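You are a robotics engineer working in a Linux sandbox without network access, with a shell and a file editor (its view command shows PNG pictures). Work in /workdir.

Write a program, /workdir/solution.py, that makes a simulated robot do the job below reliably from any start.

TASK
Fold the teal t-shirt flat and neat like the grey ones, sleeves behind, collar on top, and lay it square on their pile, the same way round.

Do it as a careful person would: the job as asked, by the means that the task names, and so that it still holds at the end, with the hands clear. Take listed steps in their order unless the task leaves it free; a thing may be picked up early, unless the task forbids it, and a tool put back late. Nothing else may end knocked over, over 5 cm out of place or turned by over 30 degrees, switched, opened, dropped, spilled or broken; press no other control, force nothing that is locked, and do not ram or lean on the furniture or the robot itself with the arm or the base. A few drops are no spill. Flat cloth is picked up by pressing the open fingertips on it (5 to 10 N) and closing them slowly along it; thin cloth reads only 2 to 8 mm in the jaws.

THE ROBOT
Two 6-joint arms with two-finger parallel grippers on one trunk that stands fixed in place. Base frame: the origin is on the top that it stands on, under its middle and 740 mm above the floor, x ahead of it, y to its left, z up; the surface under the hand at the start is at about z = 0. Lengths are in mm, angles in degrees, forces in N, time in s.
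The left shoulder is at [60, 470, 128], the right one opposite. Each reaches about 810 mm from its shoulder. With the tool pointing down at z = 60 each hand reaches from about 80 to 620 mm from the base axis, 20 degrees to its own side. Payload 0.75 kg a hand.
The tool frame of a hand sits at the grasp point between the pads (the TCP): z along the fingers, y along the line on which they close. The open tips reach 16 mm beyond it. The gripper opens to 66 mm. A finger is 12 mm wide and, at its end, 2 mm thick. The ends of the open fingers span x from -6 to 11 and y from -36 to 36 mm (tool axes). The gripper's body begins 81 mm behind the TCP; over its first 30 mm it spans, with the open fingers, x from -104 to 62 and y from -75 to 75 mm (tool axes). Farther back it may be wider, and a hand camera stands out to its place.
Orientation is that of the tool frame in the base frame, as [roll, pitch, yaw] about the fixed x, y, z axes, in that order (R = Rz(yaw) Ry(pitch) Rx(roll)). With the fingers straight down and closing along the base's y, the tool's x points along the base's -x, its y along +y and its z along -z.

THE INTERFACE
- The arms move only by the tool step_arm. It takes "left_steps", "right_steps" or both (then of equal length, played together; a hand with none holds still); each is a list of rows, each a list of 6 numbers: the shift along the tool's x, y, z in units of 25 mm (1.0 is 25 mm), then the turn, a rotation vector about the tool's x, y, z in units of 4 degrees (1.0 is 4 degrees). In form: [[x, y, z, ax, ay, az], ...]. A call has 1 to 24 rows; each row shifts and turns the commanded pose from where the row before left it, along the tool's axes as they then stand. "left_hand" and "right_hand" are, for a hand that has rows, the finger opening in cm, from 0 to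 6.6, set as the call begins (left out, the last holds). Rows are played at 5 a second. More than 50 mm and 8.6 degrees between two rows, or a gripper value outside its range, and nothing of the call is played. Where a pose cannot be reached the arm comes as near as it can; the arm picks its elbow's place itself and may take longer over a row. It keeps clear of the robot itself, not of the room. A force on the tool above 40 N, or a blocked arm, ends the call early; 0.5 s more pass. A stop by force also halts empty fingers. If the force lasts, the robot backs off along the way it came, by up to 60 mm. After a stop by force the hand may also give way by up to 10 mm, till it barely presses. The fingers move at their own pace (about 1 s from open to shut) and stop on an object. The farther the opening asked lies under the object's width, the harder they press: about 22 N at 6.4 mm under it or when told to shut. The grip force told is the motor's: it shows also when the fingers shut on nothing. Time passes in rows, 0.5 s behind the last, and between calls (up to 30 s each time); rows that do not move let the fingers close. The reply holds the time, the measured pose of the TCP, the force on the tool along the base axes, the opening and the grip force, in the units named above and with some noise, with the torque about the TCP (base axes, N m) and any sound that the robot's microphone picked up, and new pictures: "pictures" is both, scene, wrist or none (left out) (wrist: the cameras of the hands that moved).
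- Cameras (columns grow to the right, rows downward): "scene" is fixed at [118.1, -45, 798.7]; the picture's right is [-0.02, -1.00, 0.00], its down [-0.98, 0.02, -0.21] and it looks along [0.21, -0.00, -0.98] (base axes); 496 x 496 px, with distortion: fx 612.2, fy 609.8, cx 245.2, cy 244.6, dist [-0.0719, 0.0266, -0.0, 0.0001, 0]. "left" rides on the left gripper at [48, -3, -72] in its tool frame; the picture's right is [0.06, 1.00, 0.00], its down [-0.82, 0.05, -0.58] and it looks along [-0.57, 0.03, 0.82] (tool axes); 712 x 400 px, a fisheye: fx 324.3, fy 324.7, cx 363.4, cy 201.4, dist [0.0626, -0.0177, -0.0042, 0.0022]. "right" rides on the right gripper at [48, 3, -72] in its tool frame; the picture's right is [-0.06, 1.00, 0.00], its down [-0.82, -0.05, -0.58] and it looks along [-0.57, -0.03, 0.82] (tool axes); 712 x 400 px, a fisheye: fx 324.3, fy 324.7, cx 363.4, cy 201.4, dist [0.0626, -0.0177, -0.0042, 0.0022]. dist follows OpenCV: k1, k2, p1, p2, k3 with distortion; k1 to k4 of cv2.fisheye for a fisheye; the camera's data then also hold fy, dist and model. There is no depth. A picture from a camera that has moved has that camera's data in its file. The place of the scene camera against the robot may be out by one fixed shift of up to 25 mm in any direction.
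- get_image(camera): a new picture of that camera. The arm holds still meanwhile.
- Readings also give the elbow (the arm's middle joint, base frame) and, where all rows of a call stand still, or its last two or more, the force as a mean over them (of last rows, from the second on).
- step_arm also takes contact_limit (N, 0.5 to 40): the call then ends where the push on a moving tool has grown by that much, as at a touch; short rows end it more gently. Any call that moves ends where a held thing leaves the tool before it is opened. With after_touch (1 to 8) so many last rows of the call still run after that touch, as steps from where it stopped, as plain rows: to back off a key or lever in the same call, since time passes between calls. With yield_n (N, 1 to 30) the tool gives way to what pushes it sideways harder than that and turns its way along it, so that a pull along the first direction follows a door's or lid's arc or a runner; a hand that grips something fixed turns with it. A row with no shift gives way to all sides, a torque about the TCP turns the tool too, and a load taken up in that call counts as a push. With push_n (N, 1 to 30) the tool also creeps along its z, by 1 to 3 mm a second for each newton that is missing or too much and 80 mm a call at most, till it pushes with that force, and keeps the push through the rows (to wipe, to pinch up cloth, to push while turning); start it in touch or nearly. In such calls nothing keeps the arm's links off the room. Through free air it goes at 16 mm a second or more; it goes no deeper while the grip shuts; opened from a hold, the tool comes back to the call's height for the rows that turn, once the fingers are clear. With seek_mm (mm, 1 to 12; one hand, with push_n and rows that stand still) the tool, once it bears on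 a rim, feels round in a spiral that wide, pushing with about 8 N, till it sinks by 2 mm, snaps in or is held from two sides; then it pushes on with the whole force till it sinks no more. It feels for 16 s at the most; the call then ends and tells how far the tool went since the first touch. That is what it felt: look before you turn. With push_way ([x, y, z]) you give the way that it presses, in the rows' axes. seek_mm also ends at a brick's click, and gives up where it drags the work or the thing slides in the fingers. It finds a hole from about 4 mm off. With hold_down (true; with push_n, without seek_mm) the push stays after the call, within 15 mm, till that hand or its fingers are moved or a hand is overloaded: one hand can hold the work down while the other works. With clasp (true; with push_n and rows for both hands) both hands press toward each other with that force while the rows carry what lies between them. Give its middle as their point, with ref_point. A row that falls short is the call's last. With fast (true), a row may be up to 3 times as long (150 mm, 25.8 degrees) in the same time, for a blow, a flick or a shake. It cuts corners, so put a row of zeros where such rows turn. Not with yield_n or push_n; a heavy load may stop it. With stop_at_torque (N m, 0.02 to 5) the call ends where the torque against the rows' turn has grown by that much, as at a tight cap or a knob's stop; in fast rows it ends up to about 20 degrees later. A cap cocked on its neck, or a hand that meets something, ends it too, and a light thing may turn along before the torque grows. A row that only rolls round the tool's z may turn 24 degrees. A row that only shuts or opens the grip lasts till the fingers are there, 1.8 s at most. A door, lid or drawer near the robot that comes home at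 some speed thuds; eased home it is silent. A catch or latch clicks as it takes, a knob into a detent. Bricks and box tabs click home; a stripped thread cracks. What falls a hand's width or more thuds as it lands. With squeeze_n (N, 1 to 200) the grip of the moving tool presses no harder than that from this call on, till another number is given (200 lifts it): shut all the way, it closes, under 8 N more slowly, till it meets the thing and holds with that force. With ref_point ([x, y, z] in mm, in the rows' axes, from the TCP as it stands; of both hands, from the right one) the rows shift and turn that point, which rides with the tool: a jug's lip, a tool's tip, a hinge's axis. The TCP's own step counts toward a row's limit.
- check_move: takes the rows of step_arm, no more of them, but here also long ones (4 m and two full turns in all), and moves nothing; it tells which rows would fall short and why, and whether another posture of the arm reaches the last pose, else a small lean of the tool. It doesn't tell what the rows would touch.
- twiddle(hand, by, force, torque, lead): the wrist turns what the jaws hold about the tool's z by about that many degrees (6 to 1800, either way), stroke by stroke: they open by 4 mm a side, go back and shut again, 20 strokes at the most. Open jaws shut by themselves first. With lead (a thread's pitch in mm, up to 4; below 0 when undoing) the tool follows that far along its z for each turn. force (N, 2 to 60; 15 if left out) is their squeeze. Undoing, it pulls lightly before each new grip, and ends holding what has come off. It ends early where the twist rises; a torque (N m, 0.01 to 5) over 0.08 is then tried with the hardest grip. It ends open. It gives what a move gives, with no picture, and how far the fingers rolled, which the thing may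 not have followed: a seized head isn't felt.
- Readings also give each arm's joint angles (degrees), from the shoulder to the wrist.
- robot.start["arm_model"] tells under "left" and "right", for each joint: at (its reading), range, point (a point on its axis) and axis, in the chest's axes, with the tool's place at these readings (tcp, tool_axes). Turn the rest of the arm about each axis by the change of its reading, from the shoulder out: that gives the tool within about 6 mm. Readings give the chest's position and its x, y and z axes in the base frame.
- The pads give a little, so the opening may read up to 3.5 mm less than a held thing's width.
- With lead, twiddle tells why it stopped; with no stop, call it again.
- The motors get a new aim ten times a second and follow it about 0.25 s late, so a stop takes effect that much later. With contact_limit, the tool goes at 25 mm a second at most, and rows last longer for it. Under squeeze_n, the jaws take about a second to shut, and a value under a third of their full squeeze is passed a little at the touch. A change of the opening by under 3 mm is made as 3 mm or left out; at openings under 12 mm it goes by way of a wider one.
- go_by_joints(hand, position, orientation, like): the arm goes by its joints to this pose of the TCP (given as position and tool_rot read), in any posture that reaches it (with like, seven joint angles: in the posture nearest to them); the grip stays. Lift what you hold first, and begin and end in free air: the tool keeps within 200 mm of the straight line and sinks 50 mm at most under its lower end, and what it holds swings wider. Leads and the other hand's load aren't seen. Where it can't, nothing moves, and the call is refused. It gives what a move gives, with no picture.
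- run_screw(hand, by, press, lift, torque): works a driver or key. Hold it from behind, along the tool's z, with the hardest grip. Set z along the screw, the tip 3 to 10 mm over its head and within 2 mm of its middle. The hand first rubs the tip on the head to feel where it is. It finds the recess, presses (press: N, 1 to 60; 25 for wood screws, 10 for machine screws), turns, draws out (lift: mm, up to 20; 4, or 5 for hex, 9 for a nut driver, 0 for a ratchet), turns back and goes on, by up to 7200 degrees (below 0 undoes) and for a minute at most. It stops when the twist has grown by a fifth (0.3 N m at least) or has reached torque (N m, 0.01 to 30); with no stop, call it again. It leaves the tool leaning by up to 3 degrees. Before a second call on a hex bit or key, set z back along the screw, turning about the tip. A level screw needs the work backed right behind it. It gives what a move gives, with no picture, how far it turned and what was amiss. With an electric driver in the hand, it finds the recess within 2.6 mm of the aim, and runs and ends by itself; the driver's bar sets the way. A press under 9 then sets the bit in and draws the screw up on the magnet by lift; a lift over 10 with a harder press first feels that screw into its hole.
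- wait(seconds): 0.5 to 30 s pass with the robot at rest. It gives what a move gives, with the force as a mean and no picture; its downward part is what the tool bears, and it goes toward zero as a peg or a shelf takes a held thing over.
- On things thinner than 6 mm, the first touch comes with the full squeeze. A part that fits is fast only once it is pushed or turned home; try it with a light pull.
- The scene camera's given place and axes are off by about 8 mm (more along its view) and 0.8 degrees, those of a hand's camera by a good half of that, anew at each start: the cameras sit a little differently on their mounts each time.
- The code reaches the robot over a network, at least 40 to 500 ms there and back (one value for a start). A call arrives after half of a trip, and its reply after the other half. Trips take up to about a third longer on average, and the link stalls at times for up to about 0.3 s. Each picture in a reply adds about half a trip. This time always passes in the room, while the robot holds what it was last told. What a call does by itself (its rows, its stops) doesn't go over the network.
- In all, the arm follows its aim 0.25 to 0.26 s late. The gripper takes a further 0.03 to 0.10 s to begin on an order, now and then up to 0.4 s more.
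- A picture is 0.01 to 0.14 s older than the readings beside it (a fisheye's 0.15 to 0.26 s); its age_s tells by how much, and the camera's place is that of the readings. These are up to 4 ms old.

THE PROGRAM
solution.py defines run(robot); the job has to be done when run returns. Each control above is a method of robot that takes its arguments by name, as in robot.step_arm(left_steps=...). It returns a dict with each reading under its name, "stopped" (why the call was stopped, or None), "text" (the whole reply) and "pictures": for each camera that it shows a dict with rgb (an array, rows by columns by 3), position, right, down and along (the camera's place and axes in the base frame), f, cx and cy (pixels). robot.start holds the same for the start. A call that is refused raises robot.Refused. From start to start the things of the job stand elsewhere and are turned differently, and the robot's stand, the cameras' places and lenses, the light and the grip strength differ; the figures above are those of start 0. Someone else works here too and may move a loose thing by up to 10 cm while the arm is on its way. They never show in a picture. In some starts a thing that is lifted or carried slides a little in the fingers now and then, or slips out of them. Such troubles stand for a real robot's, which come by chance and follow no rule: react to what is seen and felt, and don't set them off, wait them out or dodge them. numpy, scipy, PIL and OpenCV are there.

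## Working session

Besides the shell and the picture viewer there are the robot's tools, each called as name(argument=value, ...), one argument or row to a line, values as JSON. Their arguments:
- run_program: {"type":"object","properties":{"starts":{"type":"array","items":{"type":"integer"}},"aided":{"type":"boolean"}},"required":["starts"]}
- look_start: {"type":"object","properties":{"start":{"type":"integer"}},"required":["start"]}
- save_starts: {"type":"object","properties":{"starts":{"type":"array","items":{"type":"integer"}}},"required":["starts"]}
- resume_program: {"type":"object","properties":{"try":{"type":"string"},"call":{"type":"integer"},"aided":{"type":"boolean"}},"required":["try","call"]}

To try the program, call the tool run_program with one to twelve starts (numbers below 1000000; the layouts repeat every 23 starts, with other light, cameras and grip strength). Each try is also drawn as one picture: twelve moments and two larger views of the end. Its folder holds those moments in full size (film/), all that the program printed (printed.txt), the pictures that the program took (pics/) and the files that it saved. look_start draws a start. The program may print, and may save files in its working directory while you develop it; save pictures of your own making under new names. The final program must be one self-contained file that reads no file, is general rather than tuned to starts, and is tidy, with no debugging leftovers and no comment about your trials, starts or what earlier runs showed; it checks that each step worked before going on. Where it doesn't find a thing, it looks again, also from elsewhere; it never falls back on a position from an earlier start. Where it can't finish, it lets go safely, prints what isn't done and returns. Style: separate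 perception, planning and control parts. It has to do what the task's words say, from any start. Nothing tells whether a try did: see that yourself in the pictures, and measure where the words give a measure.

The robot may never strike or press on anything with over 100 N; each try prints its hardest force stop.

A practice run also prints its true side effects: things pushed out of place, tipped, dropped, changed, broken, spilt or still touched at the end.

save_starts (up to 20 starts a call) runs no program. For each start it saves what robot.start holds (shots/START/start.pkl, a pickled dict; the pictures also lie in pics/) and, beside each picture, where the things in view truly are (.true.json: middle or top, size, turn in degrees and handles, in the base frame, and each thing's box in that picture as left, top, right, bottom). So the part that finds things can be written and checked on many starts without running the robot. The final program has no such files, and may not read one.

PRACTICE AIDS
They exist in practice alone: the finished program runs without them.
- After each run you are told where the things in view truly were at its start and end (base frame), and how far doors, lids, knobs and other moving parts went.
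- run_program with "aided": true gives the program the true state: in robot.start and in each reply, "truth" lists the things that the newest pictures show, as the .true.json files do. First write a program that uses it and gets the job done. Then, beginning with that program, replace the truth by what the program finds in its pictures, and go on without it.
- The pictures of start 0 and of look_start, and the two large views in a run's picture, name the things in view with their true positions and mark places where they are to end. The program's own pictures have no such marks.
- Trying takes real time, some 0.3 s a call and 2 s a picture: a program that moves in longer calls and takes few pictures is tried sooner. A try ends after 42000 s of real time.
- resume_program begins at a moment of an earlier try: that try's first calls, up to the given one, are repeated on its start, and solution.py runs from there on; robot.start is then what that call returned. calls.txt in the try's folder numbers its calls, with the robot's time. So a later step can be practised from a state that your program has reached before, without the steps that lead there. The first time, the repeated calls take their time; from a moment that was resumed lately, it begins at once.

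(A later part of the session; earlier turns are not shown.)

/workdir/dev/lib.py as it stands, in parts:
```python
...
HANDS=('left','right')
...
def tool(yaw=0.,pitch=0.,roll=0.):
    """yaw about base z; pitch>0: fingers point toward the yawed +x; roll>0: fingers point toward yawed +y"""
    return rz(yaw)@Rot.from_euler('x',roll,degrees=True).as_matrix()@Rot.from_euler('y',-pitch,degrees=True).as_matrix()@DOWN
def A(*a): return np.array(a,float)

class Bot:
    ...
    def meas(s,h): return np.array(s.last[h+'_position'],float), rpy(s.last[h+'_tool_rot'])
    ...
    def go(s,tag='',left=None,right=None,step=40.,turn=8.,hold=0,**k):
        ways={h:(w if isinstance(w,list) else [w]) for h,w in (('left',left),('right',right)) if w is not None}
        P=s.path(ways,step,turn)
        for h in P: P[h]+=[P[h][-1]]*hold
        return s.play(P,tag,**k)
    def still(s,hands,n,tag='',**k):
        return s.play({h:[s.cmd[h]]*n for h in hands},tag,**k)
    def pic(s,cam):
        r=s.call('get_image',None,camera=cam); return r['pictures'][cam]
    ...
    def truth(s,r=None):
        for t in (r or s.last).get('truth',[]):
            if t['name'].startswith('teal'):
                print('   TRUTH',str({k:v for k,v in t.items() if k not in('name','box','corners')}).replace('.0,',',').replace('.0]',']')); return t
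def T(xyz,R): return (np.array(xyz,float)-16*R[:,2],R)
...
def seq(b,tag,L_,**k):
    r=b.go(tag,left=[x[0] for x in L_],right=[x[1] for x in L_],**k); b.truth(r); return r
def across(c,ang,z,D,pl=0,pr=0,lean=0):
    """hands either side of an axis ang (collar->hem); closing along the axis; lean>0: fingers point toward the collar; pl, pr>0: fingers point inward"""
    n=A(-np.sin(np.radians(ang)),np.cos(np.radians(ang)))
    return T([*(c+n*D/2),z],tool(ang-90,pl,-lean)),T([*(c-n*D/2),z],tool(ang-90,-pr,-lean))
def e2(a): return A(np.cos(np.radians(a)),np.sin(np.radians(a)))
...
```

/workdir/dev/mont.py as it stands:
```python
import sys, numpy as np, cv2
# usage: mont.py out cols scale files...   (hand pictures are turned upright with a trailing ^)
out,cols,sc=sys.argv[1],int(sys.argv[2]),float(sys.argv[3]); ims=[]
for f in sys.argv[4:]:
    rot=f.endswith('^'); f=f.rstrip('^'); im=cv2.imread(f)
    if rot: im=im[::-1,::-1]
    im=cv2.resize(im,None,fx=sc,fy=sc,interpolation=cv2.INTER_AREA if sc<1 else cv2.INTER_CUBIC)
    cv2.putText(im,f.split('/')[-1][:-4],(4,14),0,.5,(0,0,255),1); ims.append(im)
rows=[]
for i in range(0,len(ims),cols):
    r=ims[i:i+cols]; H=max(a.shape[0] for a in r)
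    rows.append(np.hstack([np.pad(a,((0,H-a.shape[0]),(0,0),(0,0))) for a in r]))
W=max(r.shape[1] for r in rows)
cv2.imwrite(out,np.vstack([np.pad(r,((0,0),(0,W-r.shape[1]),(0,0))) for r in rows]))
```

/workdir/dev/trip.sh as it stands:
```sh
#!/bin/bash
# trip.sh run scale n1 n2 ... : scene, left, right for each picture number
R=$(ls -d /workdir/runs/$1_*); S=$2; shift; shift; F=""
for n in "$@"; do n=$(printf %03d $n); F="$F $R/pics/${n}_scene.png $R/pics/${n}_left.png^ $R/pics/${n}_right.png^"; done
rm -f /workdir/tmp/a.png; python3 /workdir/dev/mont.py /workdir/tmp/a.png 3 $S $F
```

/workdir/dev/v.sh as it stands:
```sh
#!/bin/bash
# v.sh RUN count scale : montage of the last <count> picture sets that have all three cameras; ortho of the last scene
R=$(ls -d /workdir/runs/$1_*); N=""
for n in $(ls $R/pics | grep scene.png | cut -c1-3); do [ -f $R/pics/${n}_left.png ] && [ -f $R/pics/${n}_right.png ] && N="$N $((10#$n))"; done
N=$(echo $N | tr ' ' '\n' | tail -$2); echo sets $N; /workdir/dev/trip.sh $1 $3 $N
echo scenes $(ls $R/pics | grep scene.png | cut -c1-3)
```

```bash
cd /workdir && cut -c1-260 runs/011*/printed.txt | tail -60; sed -n '/^def run/,$p' runs/011*/solution.py; python3 dev/mont.py tmp/a.png 3 0.75 runs/011*/pics/06[1357]_right.png^ runs/011*/pics/072_right.png^ runs/011*/pics/071_left.png^
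```

```text
[4] press t=96.4 rt=59 stop=None
    l tip=[420. 114.   9.] e=[  1.   2. -10.] F=[0. 1. 7.] gap=40.3 gf=0.4
    r tip=[ 404. -346.  225.] e=[-0. -0.  0.] F=[4. 2. 2.] gap=24.9 gf=0.1
[5] close t=98.1 rt=98 stop=None
    l tip=[418. 113.   7.] e=[  0.   1. -12.] F=[-0. -0.  6.] gap=3.6 gf=27.1
    r tip=[ 404. -346.  225.] e=[-0. -0.  0.] F=[4. 1. 0.] gap=24.9 gf=0.0
[[418. 112.  39.]
 [409. 133.  45.]
 [399. 154.  51.]
 [389. 174.  57.]
 [379. 194.  63.]
 [369. 215.  68.]
 [361. 236.  72.]
 [355. 258.  75.]
 [351. 281.  78.]
 [349. 304.  80.]
 [349. 327.  81.]
 [350. 349.  82.]
 [352. 372.  82.]
 [356. 395.  82.]
 [362. 417.  81.]
 [370. 438.  80.]
 [381. 458.  78.]
 [394. 477.  75.]
 [411. 492.  72.]
 [431. 503.  68.]
 [453. 509.  63.]
 [476. 510.  57.]
 [498. 506.  51.]
 [520. 499.  45.]
 [540. 488.  39.]]
[6] view t=103.1 rt=212 stop=None
    l tip=[418. 113.   7.] e=[ 0.  0. 12.] F=[-1. -0.  5.] gap=3.6 gf=26.9
    r tip=[326.  64. 202.] e=[-5. -6. -3.] F=[-2. -6. -2.] gap=24.9 gf=0.0
[7] tow t=106.5 rt=280 stop=None
    l tip=[358. 237.  74.] e=[-3.  1. -1.] F=[ 3. -3. -0.] gap=3.4 gf=27.1
    r tip=[326.  66. 203.] e=[-5. -5. -3.] F=[-0. -1.  1.] gap=24.9 gf=0.1
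   TRUTH {'centre': [330, 133, 22], 'top_z': 94, 'own_corners': [[292, -11, 2], [209, 180, 1], [275, 92, 9], [299, 73, 5]], 'lies_open': 0.3, 'neck': [229, 59, 5]}
[9] tow t=109.6 rt=343 stop=None
    l tip=[349. 373.  78.] e=[-3.  1.  3.] F=[ 3. -2. -0.] gap=3.4 gf=27.3
    r tip=[326.  66. 203.] e=[-5. -5. -3.] F=[-1. -1.  0.] gap=24.9 gf=0.1
   TRUTH {'centre': [332, 259, 28], 'top_z': 99, 'own_corners': [[314, 109, 2], [204, 287, 1], [282, 213, 11], [308, 193, 5]], 'lies_open': 0.3, 'neck': [241, 177, 5]}
[11] tow t=112.7 rt=406 stop=None
    l tip=[405. 490.  81.] e=[-6. -2.  6.] F=[-3. -1. -0.] gap=3.4 gf=26.9
    r tip=[326.  66. 203.] e=[-5. -5. -3.] F=[ 1. -1.  1.] gap=24.9 gf=0.0
   TRUTH {'centre': [348, 379, 46], 'top_z': 102, 'own_corners': [[292, 235, 2], [237, 440, 1], [285, 359, 26], [301, 312, 32]], 'lies_open': 0.31, 'neck': [243, 336, 3]}
[13] tow t=115.8 rt=477 stop=None
    l tip=[536. 489.  82.] e=[-4.  1.  7.] F=[-4.  0. -2.] gap=3.4 gf=27.0
    r tip=[326.  66. 203.] e=[-5. -5. -3.] F=[ 0. -0. -0.] gap=24.9 gf=0.0
   TRUTH {'centre': [419, 434, 55], 'top_z': 102, 'own_corners': [[299, 340, 6], [354, 565, 30], [352, 454, 54], [341, 402, 48]], 'lies_open': 0.31, 'neck': [311, 458, 30]}
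[15] down t=116.9 rt=500 stop=None
    l tip=[540. 489.  70.] e=[-3. -1. 12.] F=[ 0. -1.  2.] gap=3.4 gf=27.1
    r tip=[326.  66. 203.] e=[-5. -5. -3.] F=[-0. -2.  1.] gap=24.9 gf=0.1
[16] open t=122.7 rt=588 stop=None
    l tip=[540. 489.  69.] e=[-3. -0. 10.] F=[1. 0. 1.] gap=25.2 gf=0.1
    r tip=[326.  66. 203.] e=[-5. -5. -3.] F=[ 0. -1.  0.] gap=24.9 gf=0.0
[17] up t=126.0 rt=613 stop=None
    l tip=[402. 409. 282.] e=[2. 1. 4.] F=[4. 0. 1.] gap=25.2 gf=0.1
    r tip=[326.  66. 203.] e=[-5. -5. -3.] F=[ 0. -0.  0.] gap=24.9 gf=0.1
   TRUTH {'centre': [422, 435, 51], 'top_z': 77, 'own_corners': [[299, 342, 8], [362, 568, 20], [354, 456, 53], [343, 404, 48]], 'lies_open': 0.32, 'neck': [312, 460, 30]}
def run(robot):
    b=Bot(robot)
    g=A(418,112)
    b.pinch({'left':(g,tool(-90))},gap=4.0,zt=14)
    P=tow(g,39,A(540,488),39,k=.25); print(P.round())
    way=[T([p[0],p[1],min(75,30+15*i)],tool(-90+p[2]-39)) for i,p in enumerate(P)]
    def snap():
        b.pic('right'); b.truth(b.r.get_image(camera='scene'))
    b.go('view',right=look('right',[400,330,30],420,75,35))
    for i in range(0,24,6):
        b.go('tow',left=way[i+1:i+7],step=15,pictures='both'); b.pic('right'); b.truth()
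    b.go('down',left=T([543,490,58],tool(-90)),step=10)
    b.still(['left'],2,'open',left_hand=2.5)
    b.go('up',left=[T([555,495,100],tool(-90)),look('left',[430,408,50],330,0,85)],pictures='both'); b.pic('right'); b.truth()[ WARN:0@0.007] global loadsave.cpp:275 findDecoder imread_('runs/011*/pics/06[1357]_right.png'): can't open/read file: check file path/integrity
Traceback (most recent call last):
  File "/workdir/dev/mont.py", line 6, in <module>
    if rot: im=im[::-1,::-1]
               ~~^^^^^^^^^^^
TypeError: 'NoneType' object is not subscriptable
```

View /workdir/runs/011_start13/film.png

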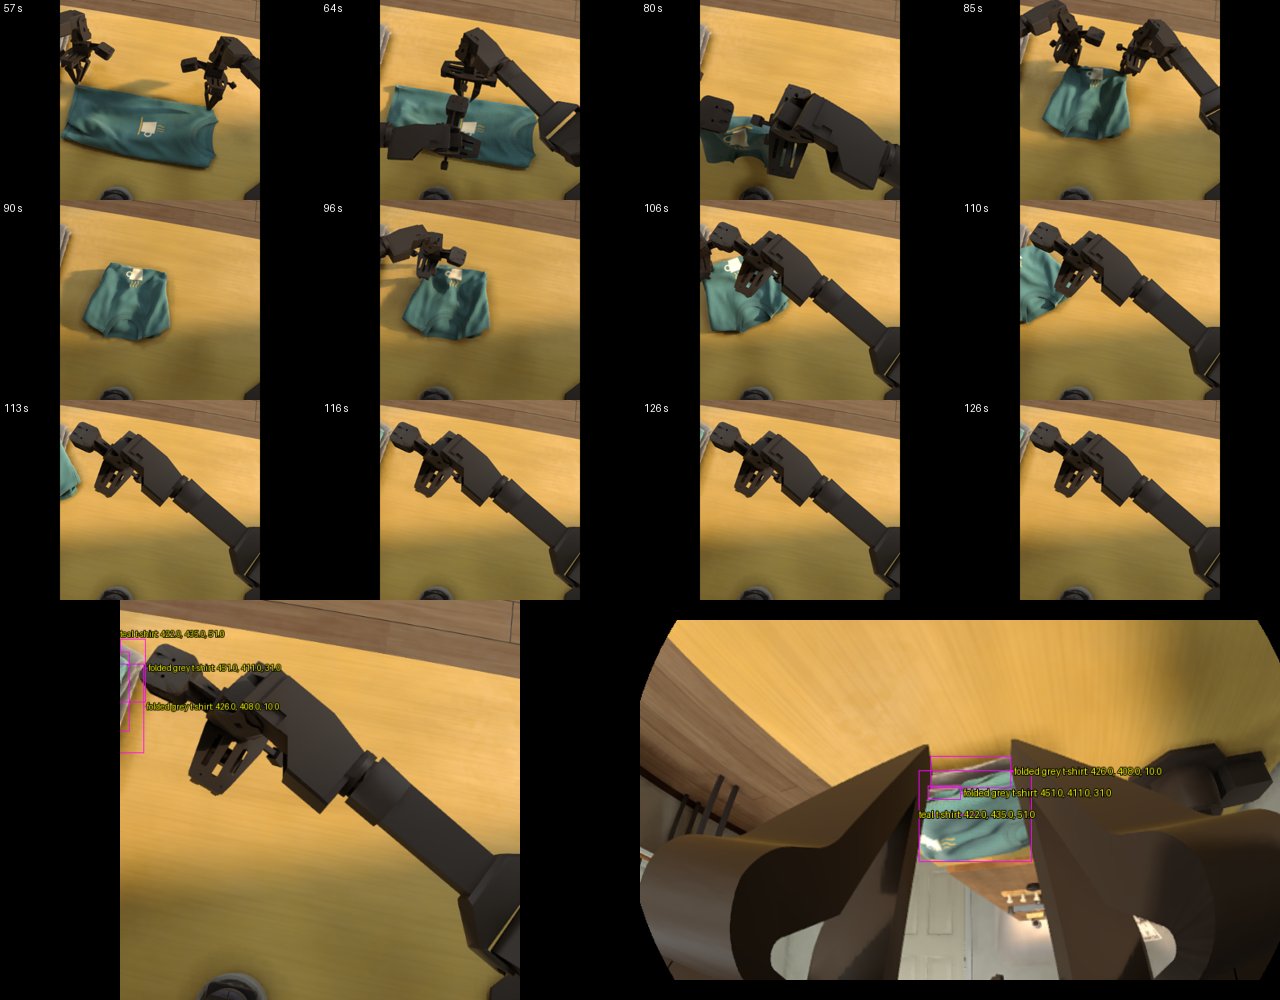

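```bash
cd /workdir && tail -22 runs/011*/calls.txt; cat > dev/e14.py <<'E'
def run(robot):
    b=Bot(robot)
    b.cmd['left']=(b.meas('left')[0]+A(0,0,-7),tool(-90))
    b.go('view',right=(A(330,-60,230),tool(90,35)),right_hand=6.6)
    def snap(): b.truth(); b.pic('right')
    d=e2(41); far=A(545,505); near=far-d*320
    b.go('lift',left=[T([420,120,60],tool(-90)),T([390,140,200],tool(-90))],step=25,pictures='scene'); snap()
    b.go('hang',left=[T([330,200,370],tool(-90)),T([*(near-d*15),385],tool(-90))],step=25,hold=3,pictures='scene'); snap()
    b.go('lay',left=[T([*(near+d*20),345],tool(-90)),T([*(near+d*170),215],tool(-90))],step=20,pictures='scene'); snap()
    b.go('lay',left=[T([*(far-d*25),85],tool(-90)),T([*far,58],tool(-90))],step=20)
    b.still(['left'],2,'open',left_hand=2.5)
    b.go('up',left=[T([555,515,110],tool(-90)),T([400,408,200],tool(0,-30))],left_hand=6.6,pictures='both'); snap()
E
cat dev/lib.py dev/ops.py dev/e14.py > solution.py
```

```text
32 82.5 s step_arm
33 85.3 s step_arm
34 87.3 s step_arm
35 90.2 s step_arm
36 92.7 s step_arm
37 93.8 s step_arm
38 94.6 s step_arm
39 96.4 s step_arm
40 98.1 s step_arm
41 103.1 s step_arm
42 106.5 s step_arm
43 106.6 s get_image
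44 109.6 s step_arm
45 109.7 s get_image
46 112.7 s step_arm
47 112.8 s get_image
48 115.8 s step_arm
49 115.9 s get_image
50 116.9 s step_arm
51 122.7 s step_arm
52 126.0 s step_arm
53 126.2 s get_image
```

resume_program(
  try="011_start13",
  call=40,
  aided=true,
)

```text
start 13: the program crashed; ended at 100 s after 1 calls; force stops 0; side effects: teal tee is still touched; picture: runs/019_start13/film.png
truly, at the start (base frame, mm): teal t-shirt middle [319.0, -33.0, 2.0], its own corners (two of the hem, then the upper outer ends) [[577.0, -217.0, 2.0], [580.0, 147.0, 3.0], [194.0, 242.0, 3.0], [190.0, -306.0, 3.0]], the middle of its top edge [95.0, -31.0, 2.0], 100% lying open; folded grey t-shirt middle [430.0, 408.0, 31.0], turned 91.0 degrees; folded grey t-shirt middle [422.0, 403.0, 10.0], turned 89.0 degrees
truly, at the end (base frame, mm): teal t-shirt middle [325.0, 42.0, 15.0], its own corners (two of the hem, then the upper outer ends) [[211.0, -54.0, 2.0], [238.0, 156.0, 7.0], [256.0, 39.0, 9.0], [265.0, 12.0, 5.0]], the middle of its top edge [200.0, 40.0, 6.0], 31% lying open; folded grey t-shirt middle [422.0, 403.0, 10.0], turned 89.0 degrees; folded grey t-shirt middle [430.0, 408.0, 31.0], turned 91.0 degrees
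   JOINT WARN right [  21.    3.   75.    1.   61. -172.] [ 48.  13.  86.  32. 103. 180.]
[1] view t=100.3 rt=23 stop=None
    l tip=[419. 113.   7.] e=[0. 0. 7.] F=[-0.  0.  6.] gap=3.6 gf=26.7
    r tip=[ 372. -256.  223.] e=[  46. -198.    8.] F=[-3. -2. -3.] gap=65.5 gf=0.0
   TEXT right hand out of reach, approached as far as the arm can: row 8 (row 8: joint 6 at its end (1 is at the shoulder); short by 7.0 mm and 4.0 degrees)
Traceback (most recent call last):
  File "solution.py", line 220, in run
    b.go('view',right=(A(330,-60,230),tool(90,35)),right_hand=6.6)
    ~~~~^^^^^^^^^^^^^^^^^^^^^^^^^^^^^^^^^^^^^^^^^^^^^^^^^^^^^^^^^^
  File "solution.py", line 84, in go
    return s.play(P,tag,**k)
           ~~~~~~^^^^^^^^^^^
  File "solution.py", line 64, in play
    raise RuntimeError('call ended early')
RuntimeError: call ended early
```

```bash
cd /workdir && sed -i "s/right=(A(330,-60,230),tool(90,35))/right=(A(300,-20,260),tool(70,50))/" dev/e14.py && cat dev/lib.py dev/ops.py dev/e14.py > solution.py && python3 dev/dry.py 011 40 2>&1 | grep -i -E "warn|unreach|error" 
```

```text
IndexError: list index out of range
```

resume_program(
  try="011_start13",
  call=40,
  aided=true,
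)

```text
start 13: the program ran to its end; ended at 121 s after 11 calls; force stops 0; side effects: none; picture: runs/020_start13/film.png
truly, at the start (base frame, mm): teal t-shirt middle [319.0, -33.0, 2.0], its own corners (two of the hem, then the upper outer ends) [[577.0, -217.0, 2.0], [580.0, 147.0, 3.0], [194.0, 242.0, 3.0], [190.0, -306.0, 3.0]], the middle of its top edge [95.0, -31.0, 2.0], 100% lying open; folded grey t-shirt middle [430.0, 408.0, 31.0], turned 91.0 degrees; folded grey t-shirt middle [422.0, 403.0, 10.0], turned 89.0 degrees
truly, at the end (base frame, mm): teal t-shirt middle [433.0, 397.0, 57.0], its own corners (two of the hem, then the upper outer ends) [[307.0, 277.0, 29.0], [409.0, 388.0, 43.0], [379.0, 429.0, 46.0], [409.0, 285.0, 1.0]], the middle of its top edge [332.0, 431.0, 43.0], 28% lying open; folded grey t-shirt middle [430.0, 408.0, 31.0], turned 91.0 degrees; folded grey t-shirt middle [422.0, 403.0, 10.0], turned 89.0 degrees
[1] view t=103.0 rt=50 stop=None
    l tip=[419. 113.   7.] e=[0. 0. 7.] F=[-0.  0.  6.] gap=3.6 gf=26.7
    r tip=[297. -15. 244.] e=[-7. -6. -5.] F=[-1. -3. -2.] gap=65.5 gf=0.0
[2] lift t=105.4 rt=70 stop=None
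    l tip=[387. 141. 186.] e=[ -2.   0. -14.] F=[ 1. -1. -2.] gap=3.6 gf=27.2
    r tip=[297. -15. 245.] e=[-7. -6. -5.] F=[-2. -3. -1.] gap=65.5 gf=0.0
   TRUTH {'centre': [364, 102, 65], 'top_z': 206, 'own_corners': [[279, 15, 2], [342, 221, 2], [316, 112, 10], [326, 84, 5]], 'lies_open': 0.21, 'neck': [261, 109, 4]}
[4] hang t=109.1 rt=94 stop=None
    l tip=[288. 284. 383.] e=[-4. -1. -2.] F=[ 4. -3.  2.] gap=3.4 gf=27.1
    r tip=[297. -15. 245.] e=[-7. -6. -5.] F=[-2. -2. -1.] gap=65.5 gf=0.0
   TRUTH {'centre': [292, 270, 226], 'top_z': 404, 'own_corners': [[253, 228, 61], [321, 332, 159], [261, 269, 189], [375, 229, 47]], 'lies_open': 0.13, 'neck': [225, 299, 151]}
[6] lay t=112.3 rt=116 stop=None
    l tip=[427. 408. 219.] e=[-5.  1.  4.] F=[-0.  0.  1.] gap=3.4 gf=27.4
    r tip=[297. -15. 245.] e=[-7. -6. -5.] F=[-1. -2. -1.] gap=65.5 gf=0.0
   TRUTH {'centre': [394, 355, 91], 'top_z': 240, 'own_corners': [[289, 269, 5], [402, 381, 43], [354, 384, 49], [407, 285, 1]], 'lies_open': 0.18, 'neck': [315, 384, 42]}
[8] lay t=115.5 rt=145 stop=None
    l tip=[540. 501.  61.] e=[-5. -4.  3.] F=[-4. -1.  0.] gap=3.6 gf=27.1
    r tip=[297. -15. 245.] e=[-7. -6. -5.] F=[-2. -3. -2.] gap=65.5 gf=0.1
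[9] open t=117.2 rt=162 stop=None
    l tip=[540. 502.  61.] e=[-5. -3.  3.] F=[-2.  0. -0.] gap=24.4 gf=0.0
    r tip=[297. -15. 245.] e=[-7. -6. -5.] F=[-1. -2. -2.] gap=65.5 gf=0.0
[10] up t=120.6 rt=173 stop=None
    l tip=[401. 410. 192.] e=[ 1.  2. -8.] F=[ 4. -0.  0.] gap=65.5 gf=0.0
    r tip=[297. -15. 245.] e=[-7. -6. -5.] F=[-1. -2. -1.] gap=65.5 gf=0.1
   TRUTH {'centre': [433, 397, 57], 'top_z': 90, 'own_corners': [[307, 277, 29], [409, 388, 43], [379, 429, 46], [409, 285, 1]], 'lies_open': 0.28, 'neck': [332, 431, 43]}
```

```bash
cd /workdir && cat > dev/all.sh <<'E'
#!/bin/bash
# all.sh RUN cols scale [filter] : every picture of a run (hand pictures upright)
R=$(ls -d /workdir/runs/$1_*); F=""
for f in $(ls $R/pics/*.png | grep -E "${4:-.}"); do case $f in *scene.png) F="$F $f";; *) F="$F $f^";; esac; done
rm -f /workdir/tmp/a.png; python3 /workdir/dev/mont.py /workdir/tmp/a.png $2 $3 $F
E
chmod +x dev/all.sh; ls runs/020*/pics | grep png | tr '\n' ' '; dev/all.sh 020 3 0.75 'right|left'
```

```text
058_scene.png 059_right.png 060_scene.png 061_right.png 062_scene.png 063_right.png 066_left.png 066_scene.png 067_right.png 
```

View /workdir/tmp/a.png

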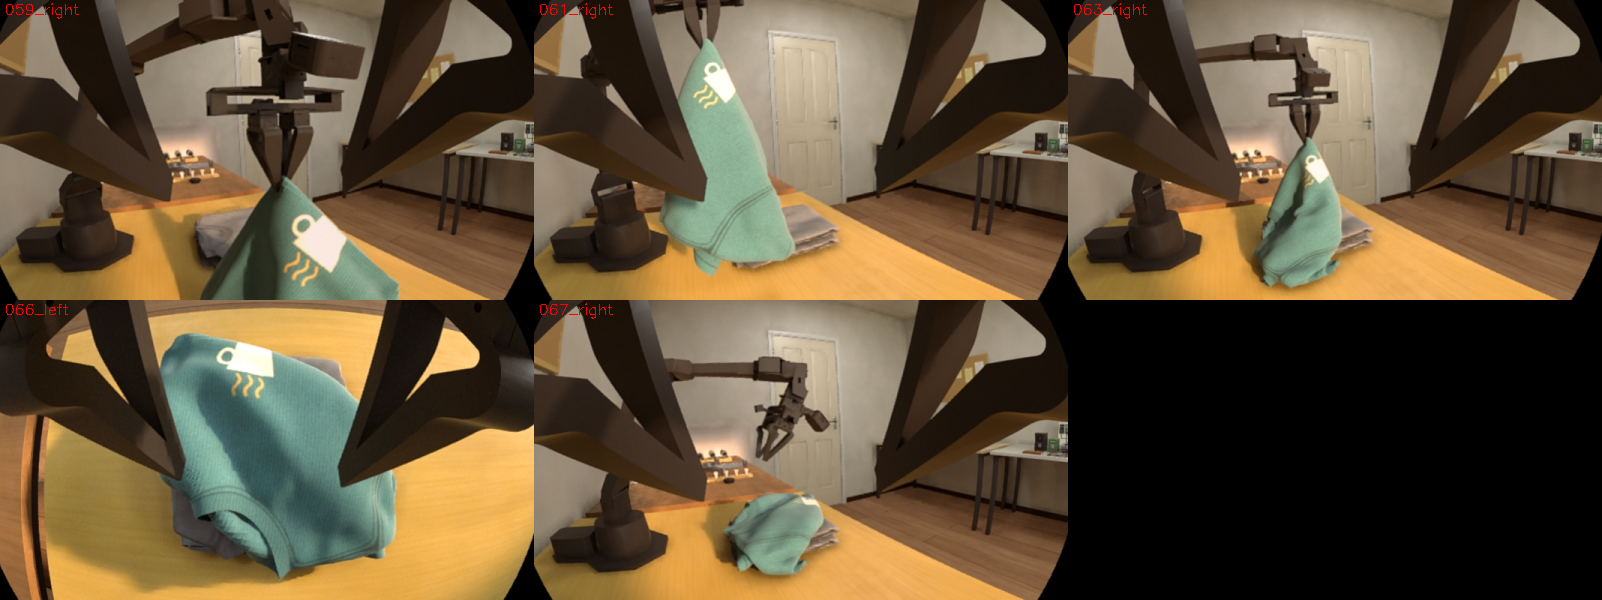

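```bash
cd /workdir && ls runs/016*/pics | grep png | tr '\n' ' '; grep -A2 -E "\] (close|fold2|open)" runs/018*/printed.txt | tail -12; grep TRUTH runs/018*/printed.txt | tail -4; L=$(ls runs/016*/pics | grep scene.png | tail -1); python3 dev/ortho.py 100 520 -420 140 8 0.8 018:014_scene 018:020_scene 018:023_scene 016:${L%.png}
```

```text
017_scene.png 021_left.png 021_right.png 021_scene.png 024_left.png 025_right.png 026_scene.png 027_left.png 027_right.png 027_scene.png 028_left.png 028_right.png 028_scene.png 030_left.png 030_right.png 030_scene.png     r tip=[ 484. -352.   13.] e=[-1.  3.  1.] F=[-1. -1. -0.] gap=26.0 gf=0.1
--
[17] close t=39.5 rt=372 stop=None
    l tip=[238.  89.   3.] e=[ 4.  1. -6.] F=[0. 2. 9.] gap=2.2 gf=26.8
    r tip=[ 140. -252.    4.] e=[ 1. -0. -5.] F=[1. 1. 6.] gap=2.2 gf=26.8
[18] fold2 t=44.9 rt=431 stop=None
    l tip=[340.  85.  13.] e=[-7. -1. -1.] F=[-4.  4.  1.] gap=2.2 gf=27.0
    r tip=[ 378. -260.   18.] e=[-6. -3.  1.] F=[-4. -2.  1.] gap=2.2 gf=27.0
--
[19] open t=47.0 rt=452 stop=None
    l tip=[340.  85.  14.] e=[-6. -1. -0.] F=[-1.  1.  0.] gap=16.2 gf=0.0
    r tip=[ 378. -259.   18.] e=[-6. -3.  1.] F=[-1.  1.  0.] gap=16.2 gf=0.0
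   TRUTH {'centre': [361, -154, 4], 'top_z': 28, 'own_corners': [[229, 110, 2], [421, 81, 13], [320, -284, 10], [127, -272, 3]], 'lies_open': 0.76, 'neck': [389, -375, 2]}
   TRUTH {'centre': [375, -152, 7], 'top_z': 37, 'own_corners': [[341, 100, 15], [401, 83, 11], [311, -282, 8], [383, -268, 21]], 'lies_open': 0.55, 'neck': [381, -372, 2]}
   TRUTH {'centre': [396, -146, 7], 'top_z': 38, 'own_corners': [[367, 99, 7], [401, 82, 11], [342, -277, 7], [423, -247, 9]], 'lies_open': 0.52, 'neck': [418, -360, 2]}
   TRUTH {'centre': [396, -146, 7], 'top_z': 37, 'own_corners': [[365, 99, 13], [401, 82, 11], [341, -277, 7], [423, -249, 12]], 'lies_open': 0.52, 'neck': [418, -360, 2]}
```

View /workdir/tmp/o.png

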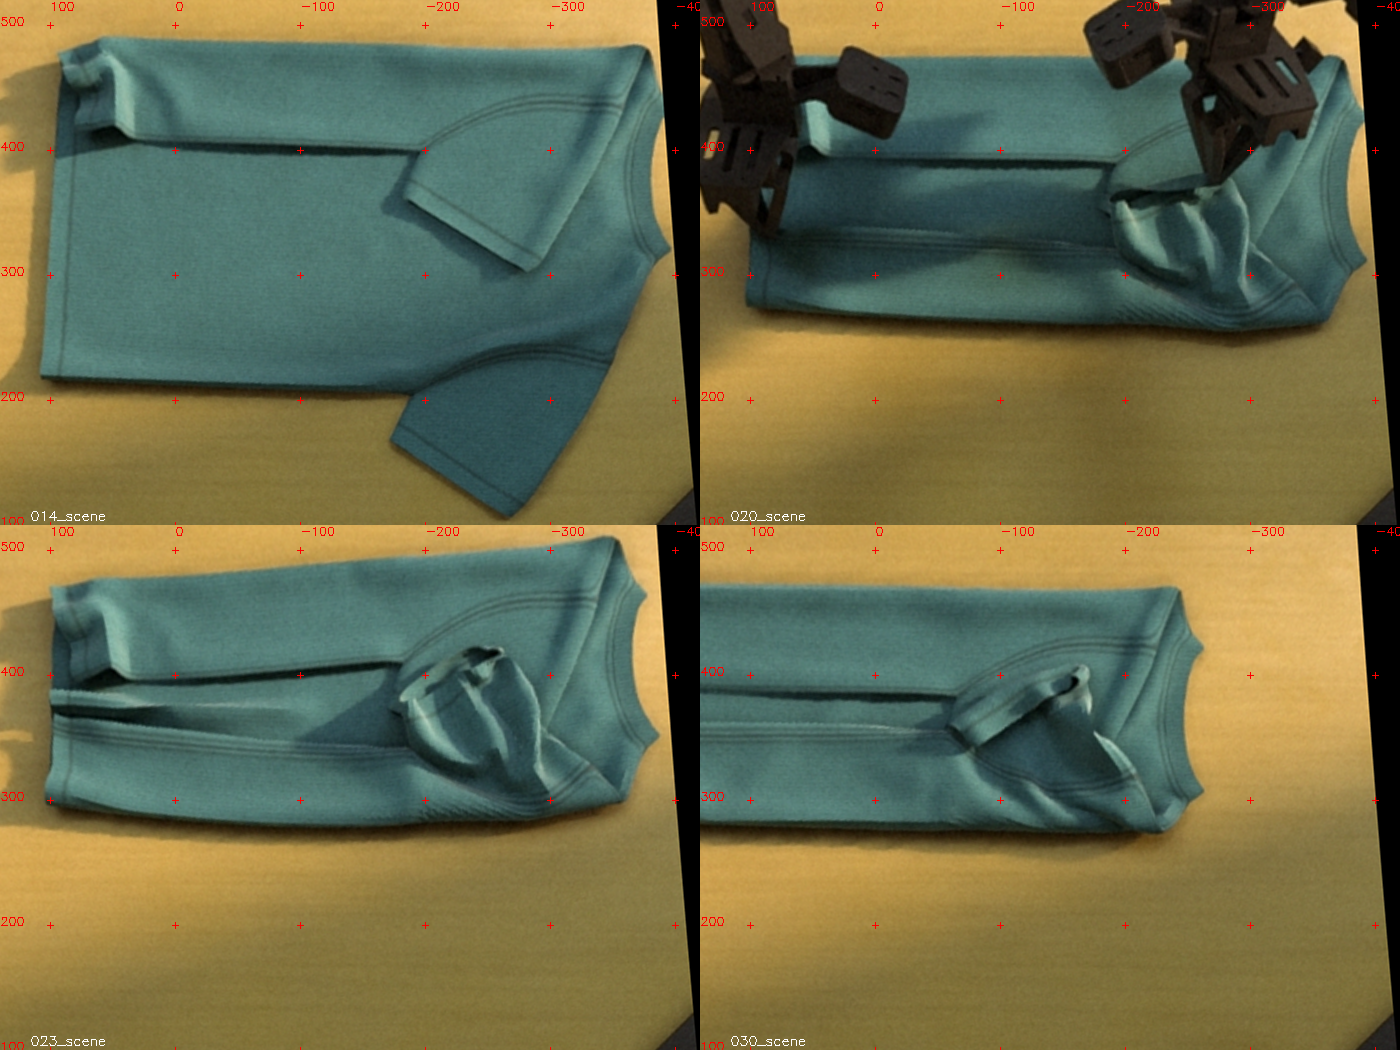

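```bash
cd /workdir && for r in 008 009 010; do echo "== $r"; sed -n '/^def run/,$p' runs/${r}_*/solution.py; done; cat runs/010*/calls.txt | tr '\n' ';'; grep TRUTH runs/009*/printed.txt | tail -1; grep -A2 -E "\] (close)" runs/010*/printed.txt; cat dev/dry.py | head -50
```

```text
== 008
def run(robot):
    b=Bot(robot)
    t=b.truth(robot.start); n,a,l,L,yaw=shirt_frame(t)
    ps=n+a*35+l*102; ph=n+a*(L-22)+l*102
    b.go('pre',left=[(A(400,230,200),tool(-90)),(A(*ph,120),tool(yaw-180,-28))],right=[(A(250,-100,200),tool(0)),(A(*ps,120),tool(yaw,-10))])
    b.pinch({'left':(ph,tool(yaw-180,-28)),'right':(ps,tool(yaw,-10))})
    D=np.linalg.norm(ph-ps)
    c0=(ps+ph)/2
    seq(b,'lift',[pair(c0+A(0,-15),yaw+6,100,D,-28,-10),pair(c0+A(0,-35),yaw+25,260,D,-28,-10),pair(A(350,0),55,410,D,-10,0,-15)],step=35,left_hand=0,right_hand=0)
    seq(b,'turn',[pair(A(480,0),90,410,D,0,0,-35),pair(A(560,0),90,400,D,0,0,-40)],step=30,turn=6,hold=3,pictures='both')
    seq(b,'lay1',[pair(A(500,0),90,340,D,0,0,-40),pair(A(350,0),90,180,D,0,0,-40)],step=30,pictures='both')
    seq(b,'lay2',[pair(A(240,0),90,75,D,0,0,-40),pair(A(180,0),90,25,D,0,0,-40),pair(A(165,0),90,18,D,0,0,-40)],step=20,pictures='both')
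    b.still(HANDS,2,'open',left_hand=2,right_hand=2)
    seq(b,'up',[pair(A(140,0),90,50,D,0,0,-40),pair(A(200,0),90,200,840)],pictures='both')
== 009
def run(robot):
    b=Bot(robot)
    x=354; D=430; y=1
    P=lambda x,z,roll=0:pair(A(x,y),90,z,D,0,0,roll)
    l,r=P(x,0)
    b.pinch({'left':(A(x,y+D/2),l[1]),'right':(A(x,y-D/2),r[1])})
    seq(b,'lift',[P(x-15,30,0),P(x-100,115,15),P(x-175,190,25)],step=20,hold=3,pictures='both')
    seq(b,'lay1',[P(x-160,160,30),P(x-90,90,40)],step=15,pictures='both')
    seq(b,'lay2',[P(x-25,25,40),P(x-12,14,40)],step=15,pictures='both')
    b.still(HANDS,2,'open',left_hand=2,right_hand=2)
    seq(b,'up',[P(x+15,50,40),pair(A(300,0),90,200,840)],pictures='both')
== 010
def run(robot):
    b=Bot(robot)
    D=150; c=A(241,-20)
    l,r=across(c,90,0,D,0,25)
    b.go('pre',left=[(A(250,250,200),tool(-20)),(A(c[0]-D/2,c[1],100),l[1])],right=[(A(380,-250,200),tool(-20)),(A(c[0]+D/2,c[1],100),r[1])])
    b.pinch({'left':(c-A(D/2,0),l[1]),'right':(c+A(D/2,0),r[1])},gap=3.6)
    seq(b,'lift',[across(c,90,130,D,0,25)],step=25,pictures='both',squeeze_n=30,left_hand=0,right_hand=0)
    seq(b,'lift',[across(c+A(10,0),85,275,D,0,25)],step=25,pictures='both')
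    seq(b,'turn',[across(A(230,30),45,285,D,5,20),across(A(170,30),0,285,D,10,20)],step=25,turn=6,hold=2,pictures='both')
    seq(b,'lay1',[across(A(180,30),0,250,D,10,20,5),across(A(295,30),0,135,D,10,20,15)],step=20,pictures='both')
    seq(b,'lay2',[across(A(400,30),0,35,D,10,20,20),across(A(420,30),0,24,D,10,20,20)],step=20)
    b.still(HANDS,2,'open',left_hand=2.5,right_hand=2.5)
    seq(b,'up',[across(A(435,30),0,70,D,10,20,20),(T([400,400,220],tool(-90)),T([400,-350,220],tool(-90)))],pictures='both')
1 5.5 s step_arm;2 6.5 s step_arm;3 7.6 s step_arm;4 8.4 s step_arm;5 10.2 s step_arm;6 16.1 s step_arm;7 19.9 s step_arm;8 23.5 s step_arm;9 26.4 s step_arm;10 29.6 s step_arm;11 30.9 s step_arm;12 33.2 s step_arm;13 35.5 s step_arm;14 36.7 s step_arm;15 37.5 s step_arm;16 39.2 s step_arm;17 45.2 s step_arm;18 49.4 s step_arm;19 52.0 s step_arm;20 54.5 s step_arm;21 56.6 s step_arm;22 59.0 s step_arm;23 64.2 s step_arm;24 65.4 s step_arm;25 66.6 s step_arm;26 67.4 s step_arm;27 69.1 s step_arm;28 71.5 s step_arm;29 73.3 s step_arm;30 75.3 s step_arm;31 79.6 s step_arm;32 82.5 s step_arm;33 85.3 s step_arm;34 87.3 s step_arm;35 90.2 s step_arm;   TRUTH {'centre': [237, -31, 10], 'top_z': 37, 'own_corners': [[282, 225, 2], [212, 217, 2], [312, -144, 1], [211, -152, 6]], 'lies_open': 0.5, 'neck': [252, -247, 2]}
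[6] close t=71.5 rt=42 stop=None
    l tip=[168. -20.   5.] e=[ 2. -0. -4.] F=[ 1. -2.  7.] gap=4.8 gf=26.9
    r tip=[316. -21.   3.] e=[ 0. -1. -6.] F=[2. 0. 8.] gap=3.1 gf=26.3
"""kinematic dry run: python3 dry.py [run call]"""
import sys, json, pickle, glob, numpy as np
ns={}; exec(open('/workdir/solution.py').read(),ns)
Rot=ns['Rot']
import os; os.chdir('/workdir/tmp')
BODY=np.array([[62,75,-81],[62,-75,-81],[-40,75,-81],[-40,-75,-81],[-104,25,-81],[-104,-25,-81],[-130,25,-120],[-130,-25,-120]])
class Fake:
    def __init__(s,start=13):
        s.start=pickle.load(open(f'/workdir/shots/{start}/start.pkl','rb'))
        s.start['truth']=json.load(open(f'/workdir/shots/{start}/pics/000_left.true.json'))['things']
        s.p={h:(np.array(s.start[h+'_position']),ns['tool'](0)) for h in('left','right')}; s.t=0
        if len(sys.argv)>1:
            d=pickle.load(open(glob.glob(f'/workdir/runs/{sys.argv[1]}_*/cmds.pkl')[0],'rb'))
            ks=list(d); k=ks[int(sys.argv[2])-1] if int(sys.argv[2])>0 else ks[-1]
            s.p=dict(d[k]); s.start.update(s.reply()); s.start.update(clock=k[0],left_position=list(k[1]),right_position=list(k[2]))
    def reply(s):
        r=dict(s.start); r['clock']=round(s.t,1); r['text']='clock'; r.pop('truth',None)
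        for h,(p,R) in s.p.items(): r[h+'_position']=list(p.round(1)); r[h+'_tool_rot']=list(Rot.from_matrix(R).as_euler('xyz',degrees=True))
        return r
    def step_arm(s,**k):
        n=0;o=''
        for h in s.p:
            p,R=s.p[h]; Q=[]; cl=999
            for row in k.get(h+'_steps',[]):
                row=np.array(row); assert np.linalg.norm(row[:3])<=2.001 and np.linalg.norm(row[3:])<=2.15,row
                p=p+R@row[:3]*25; R=R@Rot.from_rotvec(row[3:]*4,degrees=True).as_matrix(); Q.append(ns['joints'](h,p,R)); cl=min(cl,(p+BODY@R.T)[:,2].min())
            s.p[h]=(p,R); n=max(n,len(Q))
            if Q: o+=f" {h[0]} {np.min(Q,0).round().astype(int)}..{np.max(Q,0).round().astype(int)} tilt {np.degrees(np.arccos(min(1,-R[2,2]))):.0f} clear {cl:.0f}"
        s.t+=n*.2+.6; print(f'DRY n={n}',o); return s.reply()
    def get_image(s,**k): return s.reply()
    def wait(s,**k): return s.reply()
ns['Bot'].show=lambda s,t:print(t,end=' ^\n') if 0 else None
ns['run'](Fake())
```

```bash
cd /workdir && cat > dev/e15.py <<'E'
def run(robot):
    b=Bot(robot)
    D=150; c=A(241,-20)
    l,r=across(c,90,0,D,0,25)
    b.cmd={'left':(b.meas('left')[0]-A(0,0,7),l[1]),'right':(b.meas('right')[0]-A(0,0,7),r[1])}
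    P=lambda y,z,lean=0:across(A(241,y),90,z,D,0,25,-lean)
    seq(b,'lift',[P(-45,90),P(-80,175)],step=30,pictures='both')
    seq(b,'over',[P(80,175,20)],step=45,pictures='both')
    seq(b,'lay',[P(195,45,35),P(210,26,35)],step=30,pictures='both')
    b.still(HANDS,2,'open',left_hand=2.5,right_hand=2.5)
    seq(b,'up',[P(215,80,35),(T([400,400,220],tool(-90)),T([300,-250,260],tool(0)))],pictures='both')
E
cat > dev/b.sh <<'E'
#!/bin/bash
cd /workdir; cat dev/lib.py dev/ops.py dev/$1.py > solution.py; shift; [ -n "$1" ] && python3 dev/dry.py "$@" 2>&1 | tail -30
E
chmod +x dev/b.sh; dev/b.sh e15 010 6
```

```text
cmd from /workdir/runs/010_start13/cmds.pkl
DRY n=8  l [78 36 39  0 70 78]..[79 42 74  0 96 79] tilt 8 clear 113 r [49 35 50 20 93 51]..[ 52  50  53  20 111  53] tilt 25 clear 60
DRY n=7  l [77 24 47 -5 97 76]..[ 79  35  67  -1 108  79] tilt 20 clear 235 r [50 40 41 24 83 45]..[ 54  43  41  35 110  55] tilt 37 clear 197
DRY n=7  l [75 20 75 -9 85 76]..[ 77  22 107  -5 105  78] tilt 35 clear 57 r [54 45 40 37 49  0]..[58 66 41 70 79 43] tilt 65 clear -5
DRY n=2  l [ 75  21 107  -9  85  78]..[ 75  21 107  -9  85  78] tilt 35 clear 57 r [58 66 40 70 49  0]..[58 66 40 70 49  0] tilt 65 clear -5
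DRY n=22  l [ 12 -11  92 -18  81 -78]..[ 75  20 115   0  94  78] tilt 0 clear 68 r [43 -7 40  0 49  0]..[58 65 89 70 97 50] tilt 0 clear 4
```

resume_program(
  try="010_start13",
  call=28,
  aided=true,
)

```text
start 13: the program crashed; ended at 78 s after 3 calls; force stops 1, the hardest at 40 N; side effects: teal tee is still touched; picture: runs/021_start13/film.png
truly, at the start (base frame, mm): teal t-shirt middle [319.0, -33.0, 2.0], its own corners (two of the hem, then the upper outer ends) [[577.0, -217.0, 2.0], [580.0, 147.0, 3.0], [194.0, 242.0, 3.0], [190.0, -306.0, 3.0]], the middle of its top edge [95.0, -31.0, 2.0], 100% lying open; folded grey t-shirt middle [430.0, 408.0, 31.0], turned 91.0 degrees; folded grey t-shirt middle [422.0, 403.0, 10.0], turned 89.0 degrees
truly, at the end (base frame, mm): teal t-shirt middle [225.0, 127.0, 17.0], its own corners (two of the hem, then the upper outer ends) [[280.0, 112.0, 1.0], [205.0, 117.0, 1.0], [243.0, 56.0, 14.0], [229.0, 74.0, 30.0]], the middle of its top edge [229.0, 0.0, 2.0], 27% lying open; folded grey t-shirt middle [422.0, 403.0, 10.0], turned 89.0 degrees; folded grey t-shirt middle [430.0, 408.0, 31.0], turned 91.0 degrees
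[1] lift t=73.7 rt=19 stop=None
    l tip=[163. -78. 163.] e=[ -3.   1. -12.] F=[-0.  0. -2.] gap=4.5 gf=26.6
    r tip=[308. -78. 165.] e=[ -7.   3. -11.] F=[-1.  1. -2.] gap=3.1 gf=26.6
   TRUTH {'centre': [224, -73, 69], 'top_z': 183, 'own_corners': [[266, 62, 2], [188, 53, 2], [254, -57, 1], [222, -76, 12]], 'lies_open': 0.3, 'neck': [236, -195, 2]}
[2] over t=75.7 rt=35 stop=None
    l tip=[162.  77. 171.] e=[-4. -3. -4.] F=[ 1. -6. -0.] gap=4.5 gf=27.5
    r tip=[313.  78. 173.] e=[-3. -2. -2.] F=[-5. -7. -2.] gap=3.1 gf=26.9
   TRUTH {'centre': [226, 60, 74], 'top_z': 187, 'own_corners': [[280, 98, 2], [206, 102, 2], [246, 34, 5], [230, 45, 23]], 'lies_open': 0.19, 'neck': [235, -38, 2]}
[3] lay t=78.2 rt=58 stop=stopped in row 7 (right hand): the force on the tool passed its limit at 40 N (the readings are from after the stop); the commanded pose is now the measured one
    l tip=[162. 212.  31.] e=[-4.  2.  4.] F=[-0.  1. -0.] gap=4.2 gf=27.3
    r tip=[311. 207.  28.] e=[-5. -3.  2.] F=[1. 1. 4.] gap=3.1 gf=27.1
   TEXT stops so far: 1, the hardest at 40 N
   TEXT stopped in row 7 (right hand): the force on the tool passed its limit at 40 N (the readings are from after the stop); the commanded pose is now the measured one
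Traceback (most recent call last):
  File "solution.py", line 225, in run
    seq(b,'lay',[P(195,45,35),P(210,26,35)],step=30,pictures='both')
    ~~~^^^^^^^^^^^^^^^^^^^^^^^^^^^^^^^^^^^^^^^^^^^^^^^^^^^^^^^^^^^^^
  File "solution.py", line 150, in seq
    r=b.go(tag,left=[x[0] for x in L_],right=[x[1] for x in L_],**k); b.truth(r); return r
  File "solution.py", line 84, in go
    return s.play(P,tag,**k)
           ~~~~~~^^^^^^^^^^^
  File "solution.py", line 64, in play
    raise RuntimeError('call ended early')
RuntimeError: call ended early
```

```bash
cd /workdir && dev/v.sh 021 3 0.75
```

```text
sets 40 41 42
scenes 040 041 042
```

View /workdir/tmp/a.png

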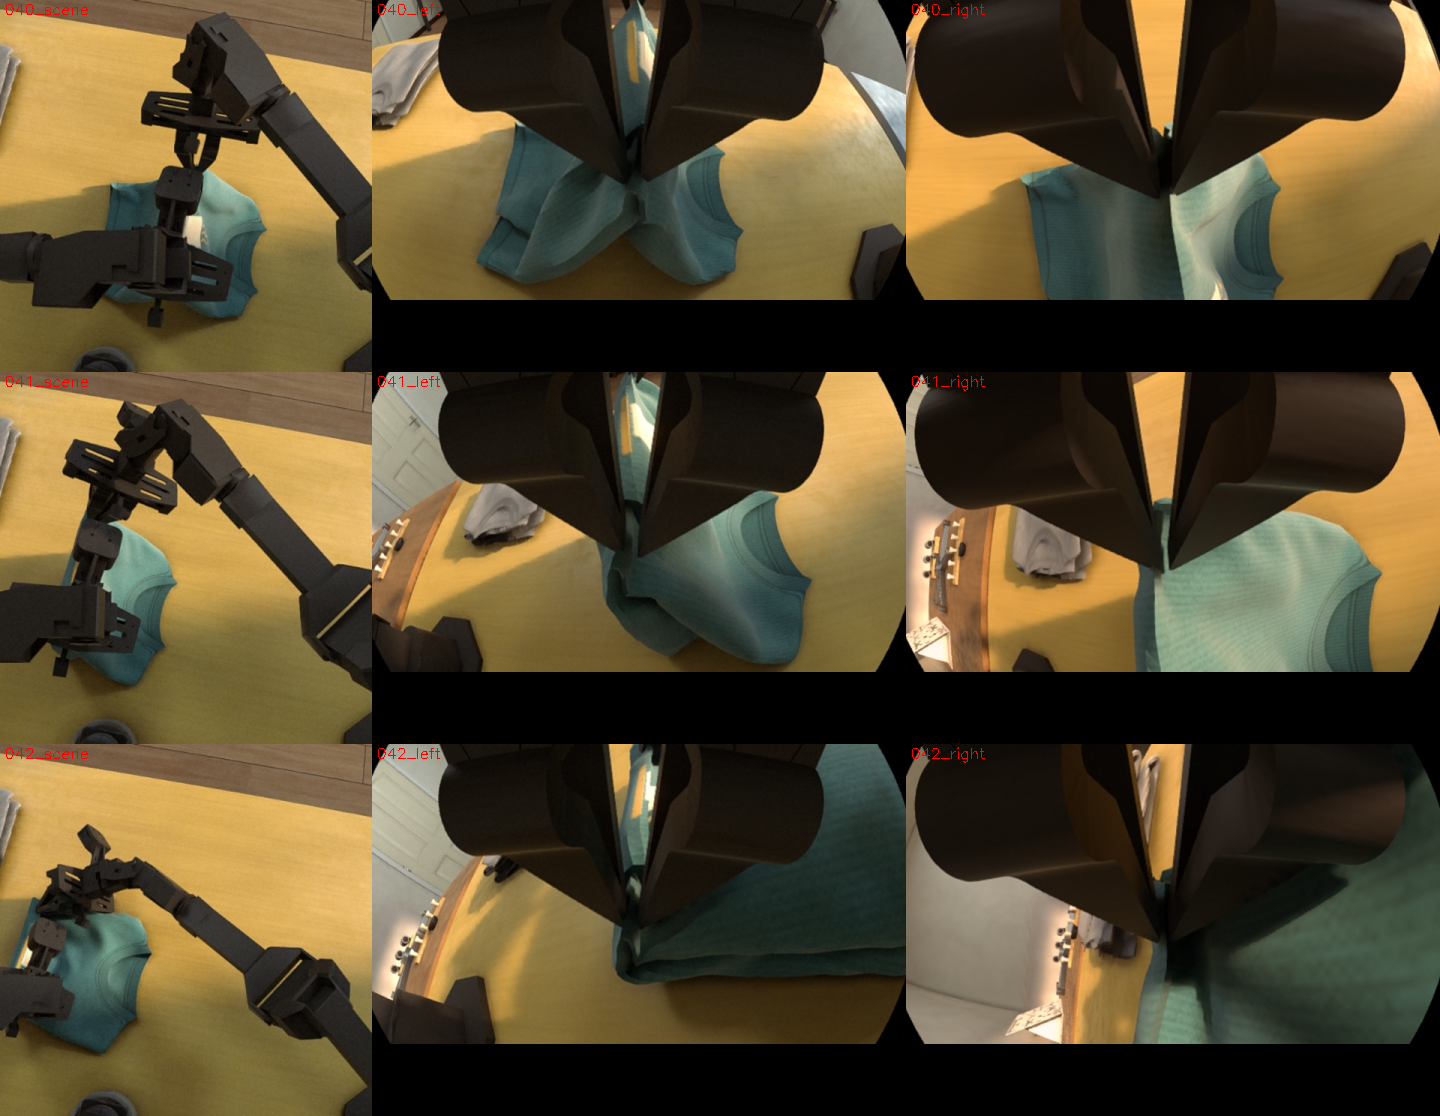

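```bash
cd /workdir && cat > dev/e15.py <<'E'
def run(robot):
    b=Bot(robot)
    D=150; c=A(241,-20)
    l,r=across(c,90,0,D,0,25)
    b.cmd={'left':(b.meas('left')[0]-A(0,0,7),l[1]),'right':(b.meas('right')[0]-A(0,0,7),r[1])}
    P=lambda y,z,lean=0:across(A(241,y),90,z,D,0,25,-lean)
    seq(b,'lift',[P(-45,90),P(-100,180),P(-90,250,10),P(-45,250,20),P(50,150,30)],step=45,pictures='both')
    seq(b,'lay',[P(145,45,30),P(165,28,30)],step=30,pictures='both')
    b.still(HANDS,2,'open',left_hand=2.5,right_hand=2.5)
    seq(b,'up',[P(175,80,30),(T([400,400,220],tool(-90)),T([300,-250,260],tool(0)))],pictures='both')
E
dev/b.sh e15 010 6
```

```text
cmd from /workdir/runs/010_start13/cmds.pkl
DRY n=16  l [78 31 39 -6 71 78]..[ 80  42  72   0 115  80] tilt 25 clear 120 r [45 29 45 19 85 43]..[ 52  49  56  38 114  52] tilt 38 clear 67
DRY n=6  l [76 24 65 -7 85 78]..[ 78  32 100  -6 109  78] tilt 30 clear 70 r [52 46 40 38 60 25]..[57 61 43 49 85 44] tilt 49 clear 26
DRY n=2  l [ 76  24 100  -7  85  78]..[ 76  24 100  -7  85  78] tilt 30 clear 70 r [57 61 40 49 60 25]..[57 61 40 49 60 25] tilt 49 clear 26
DRY n=17  l [ 12 -10  92 -15  81 -78]..[ 75  22 113   0  93  78] tilt 0 clear 87 r [43 -7 40  0 59 24]..[57 59 89 50 97 50] tilt 0 clear 41
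```

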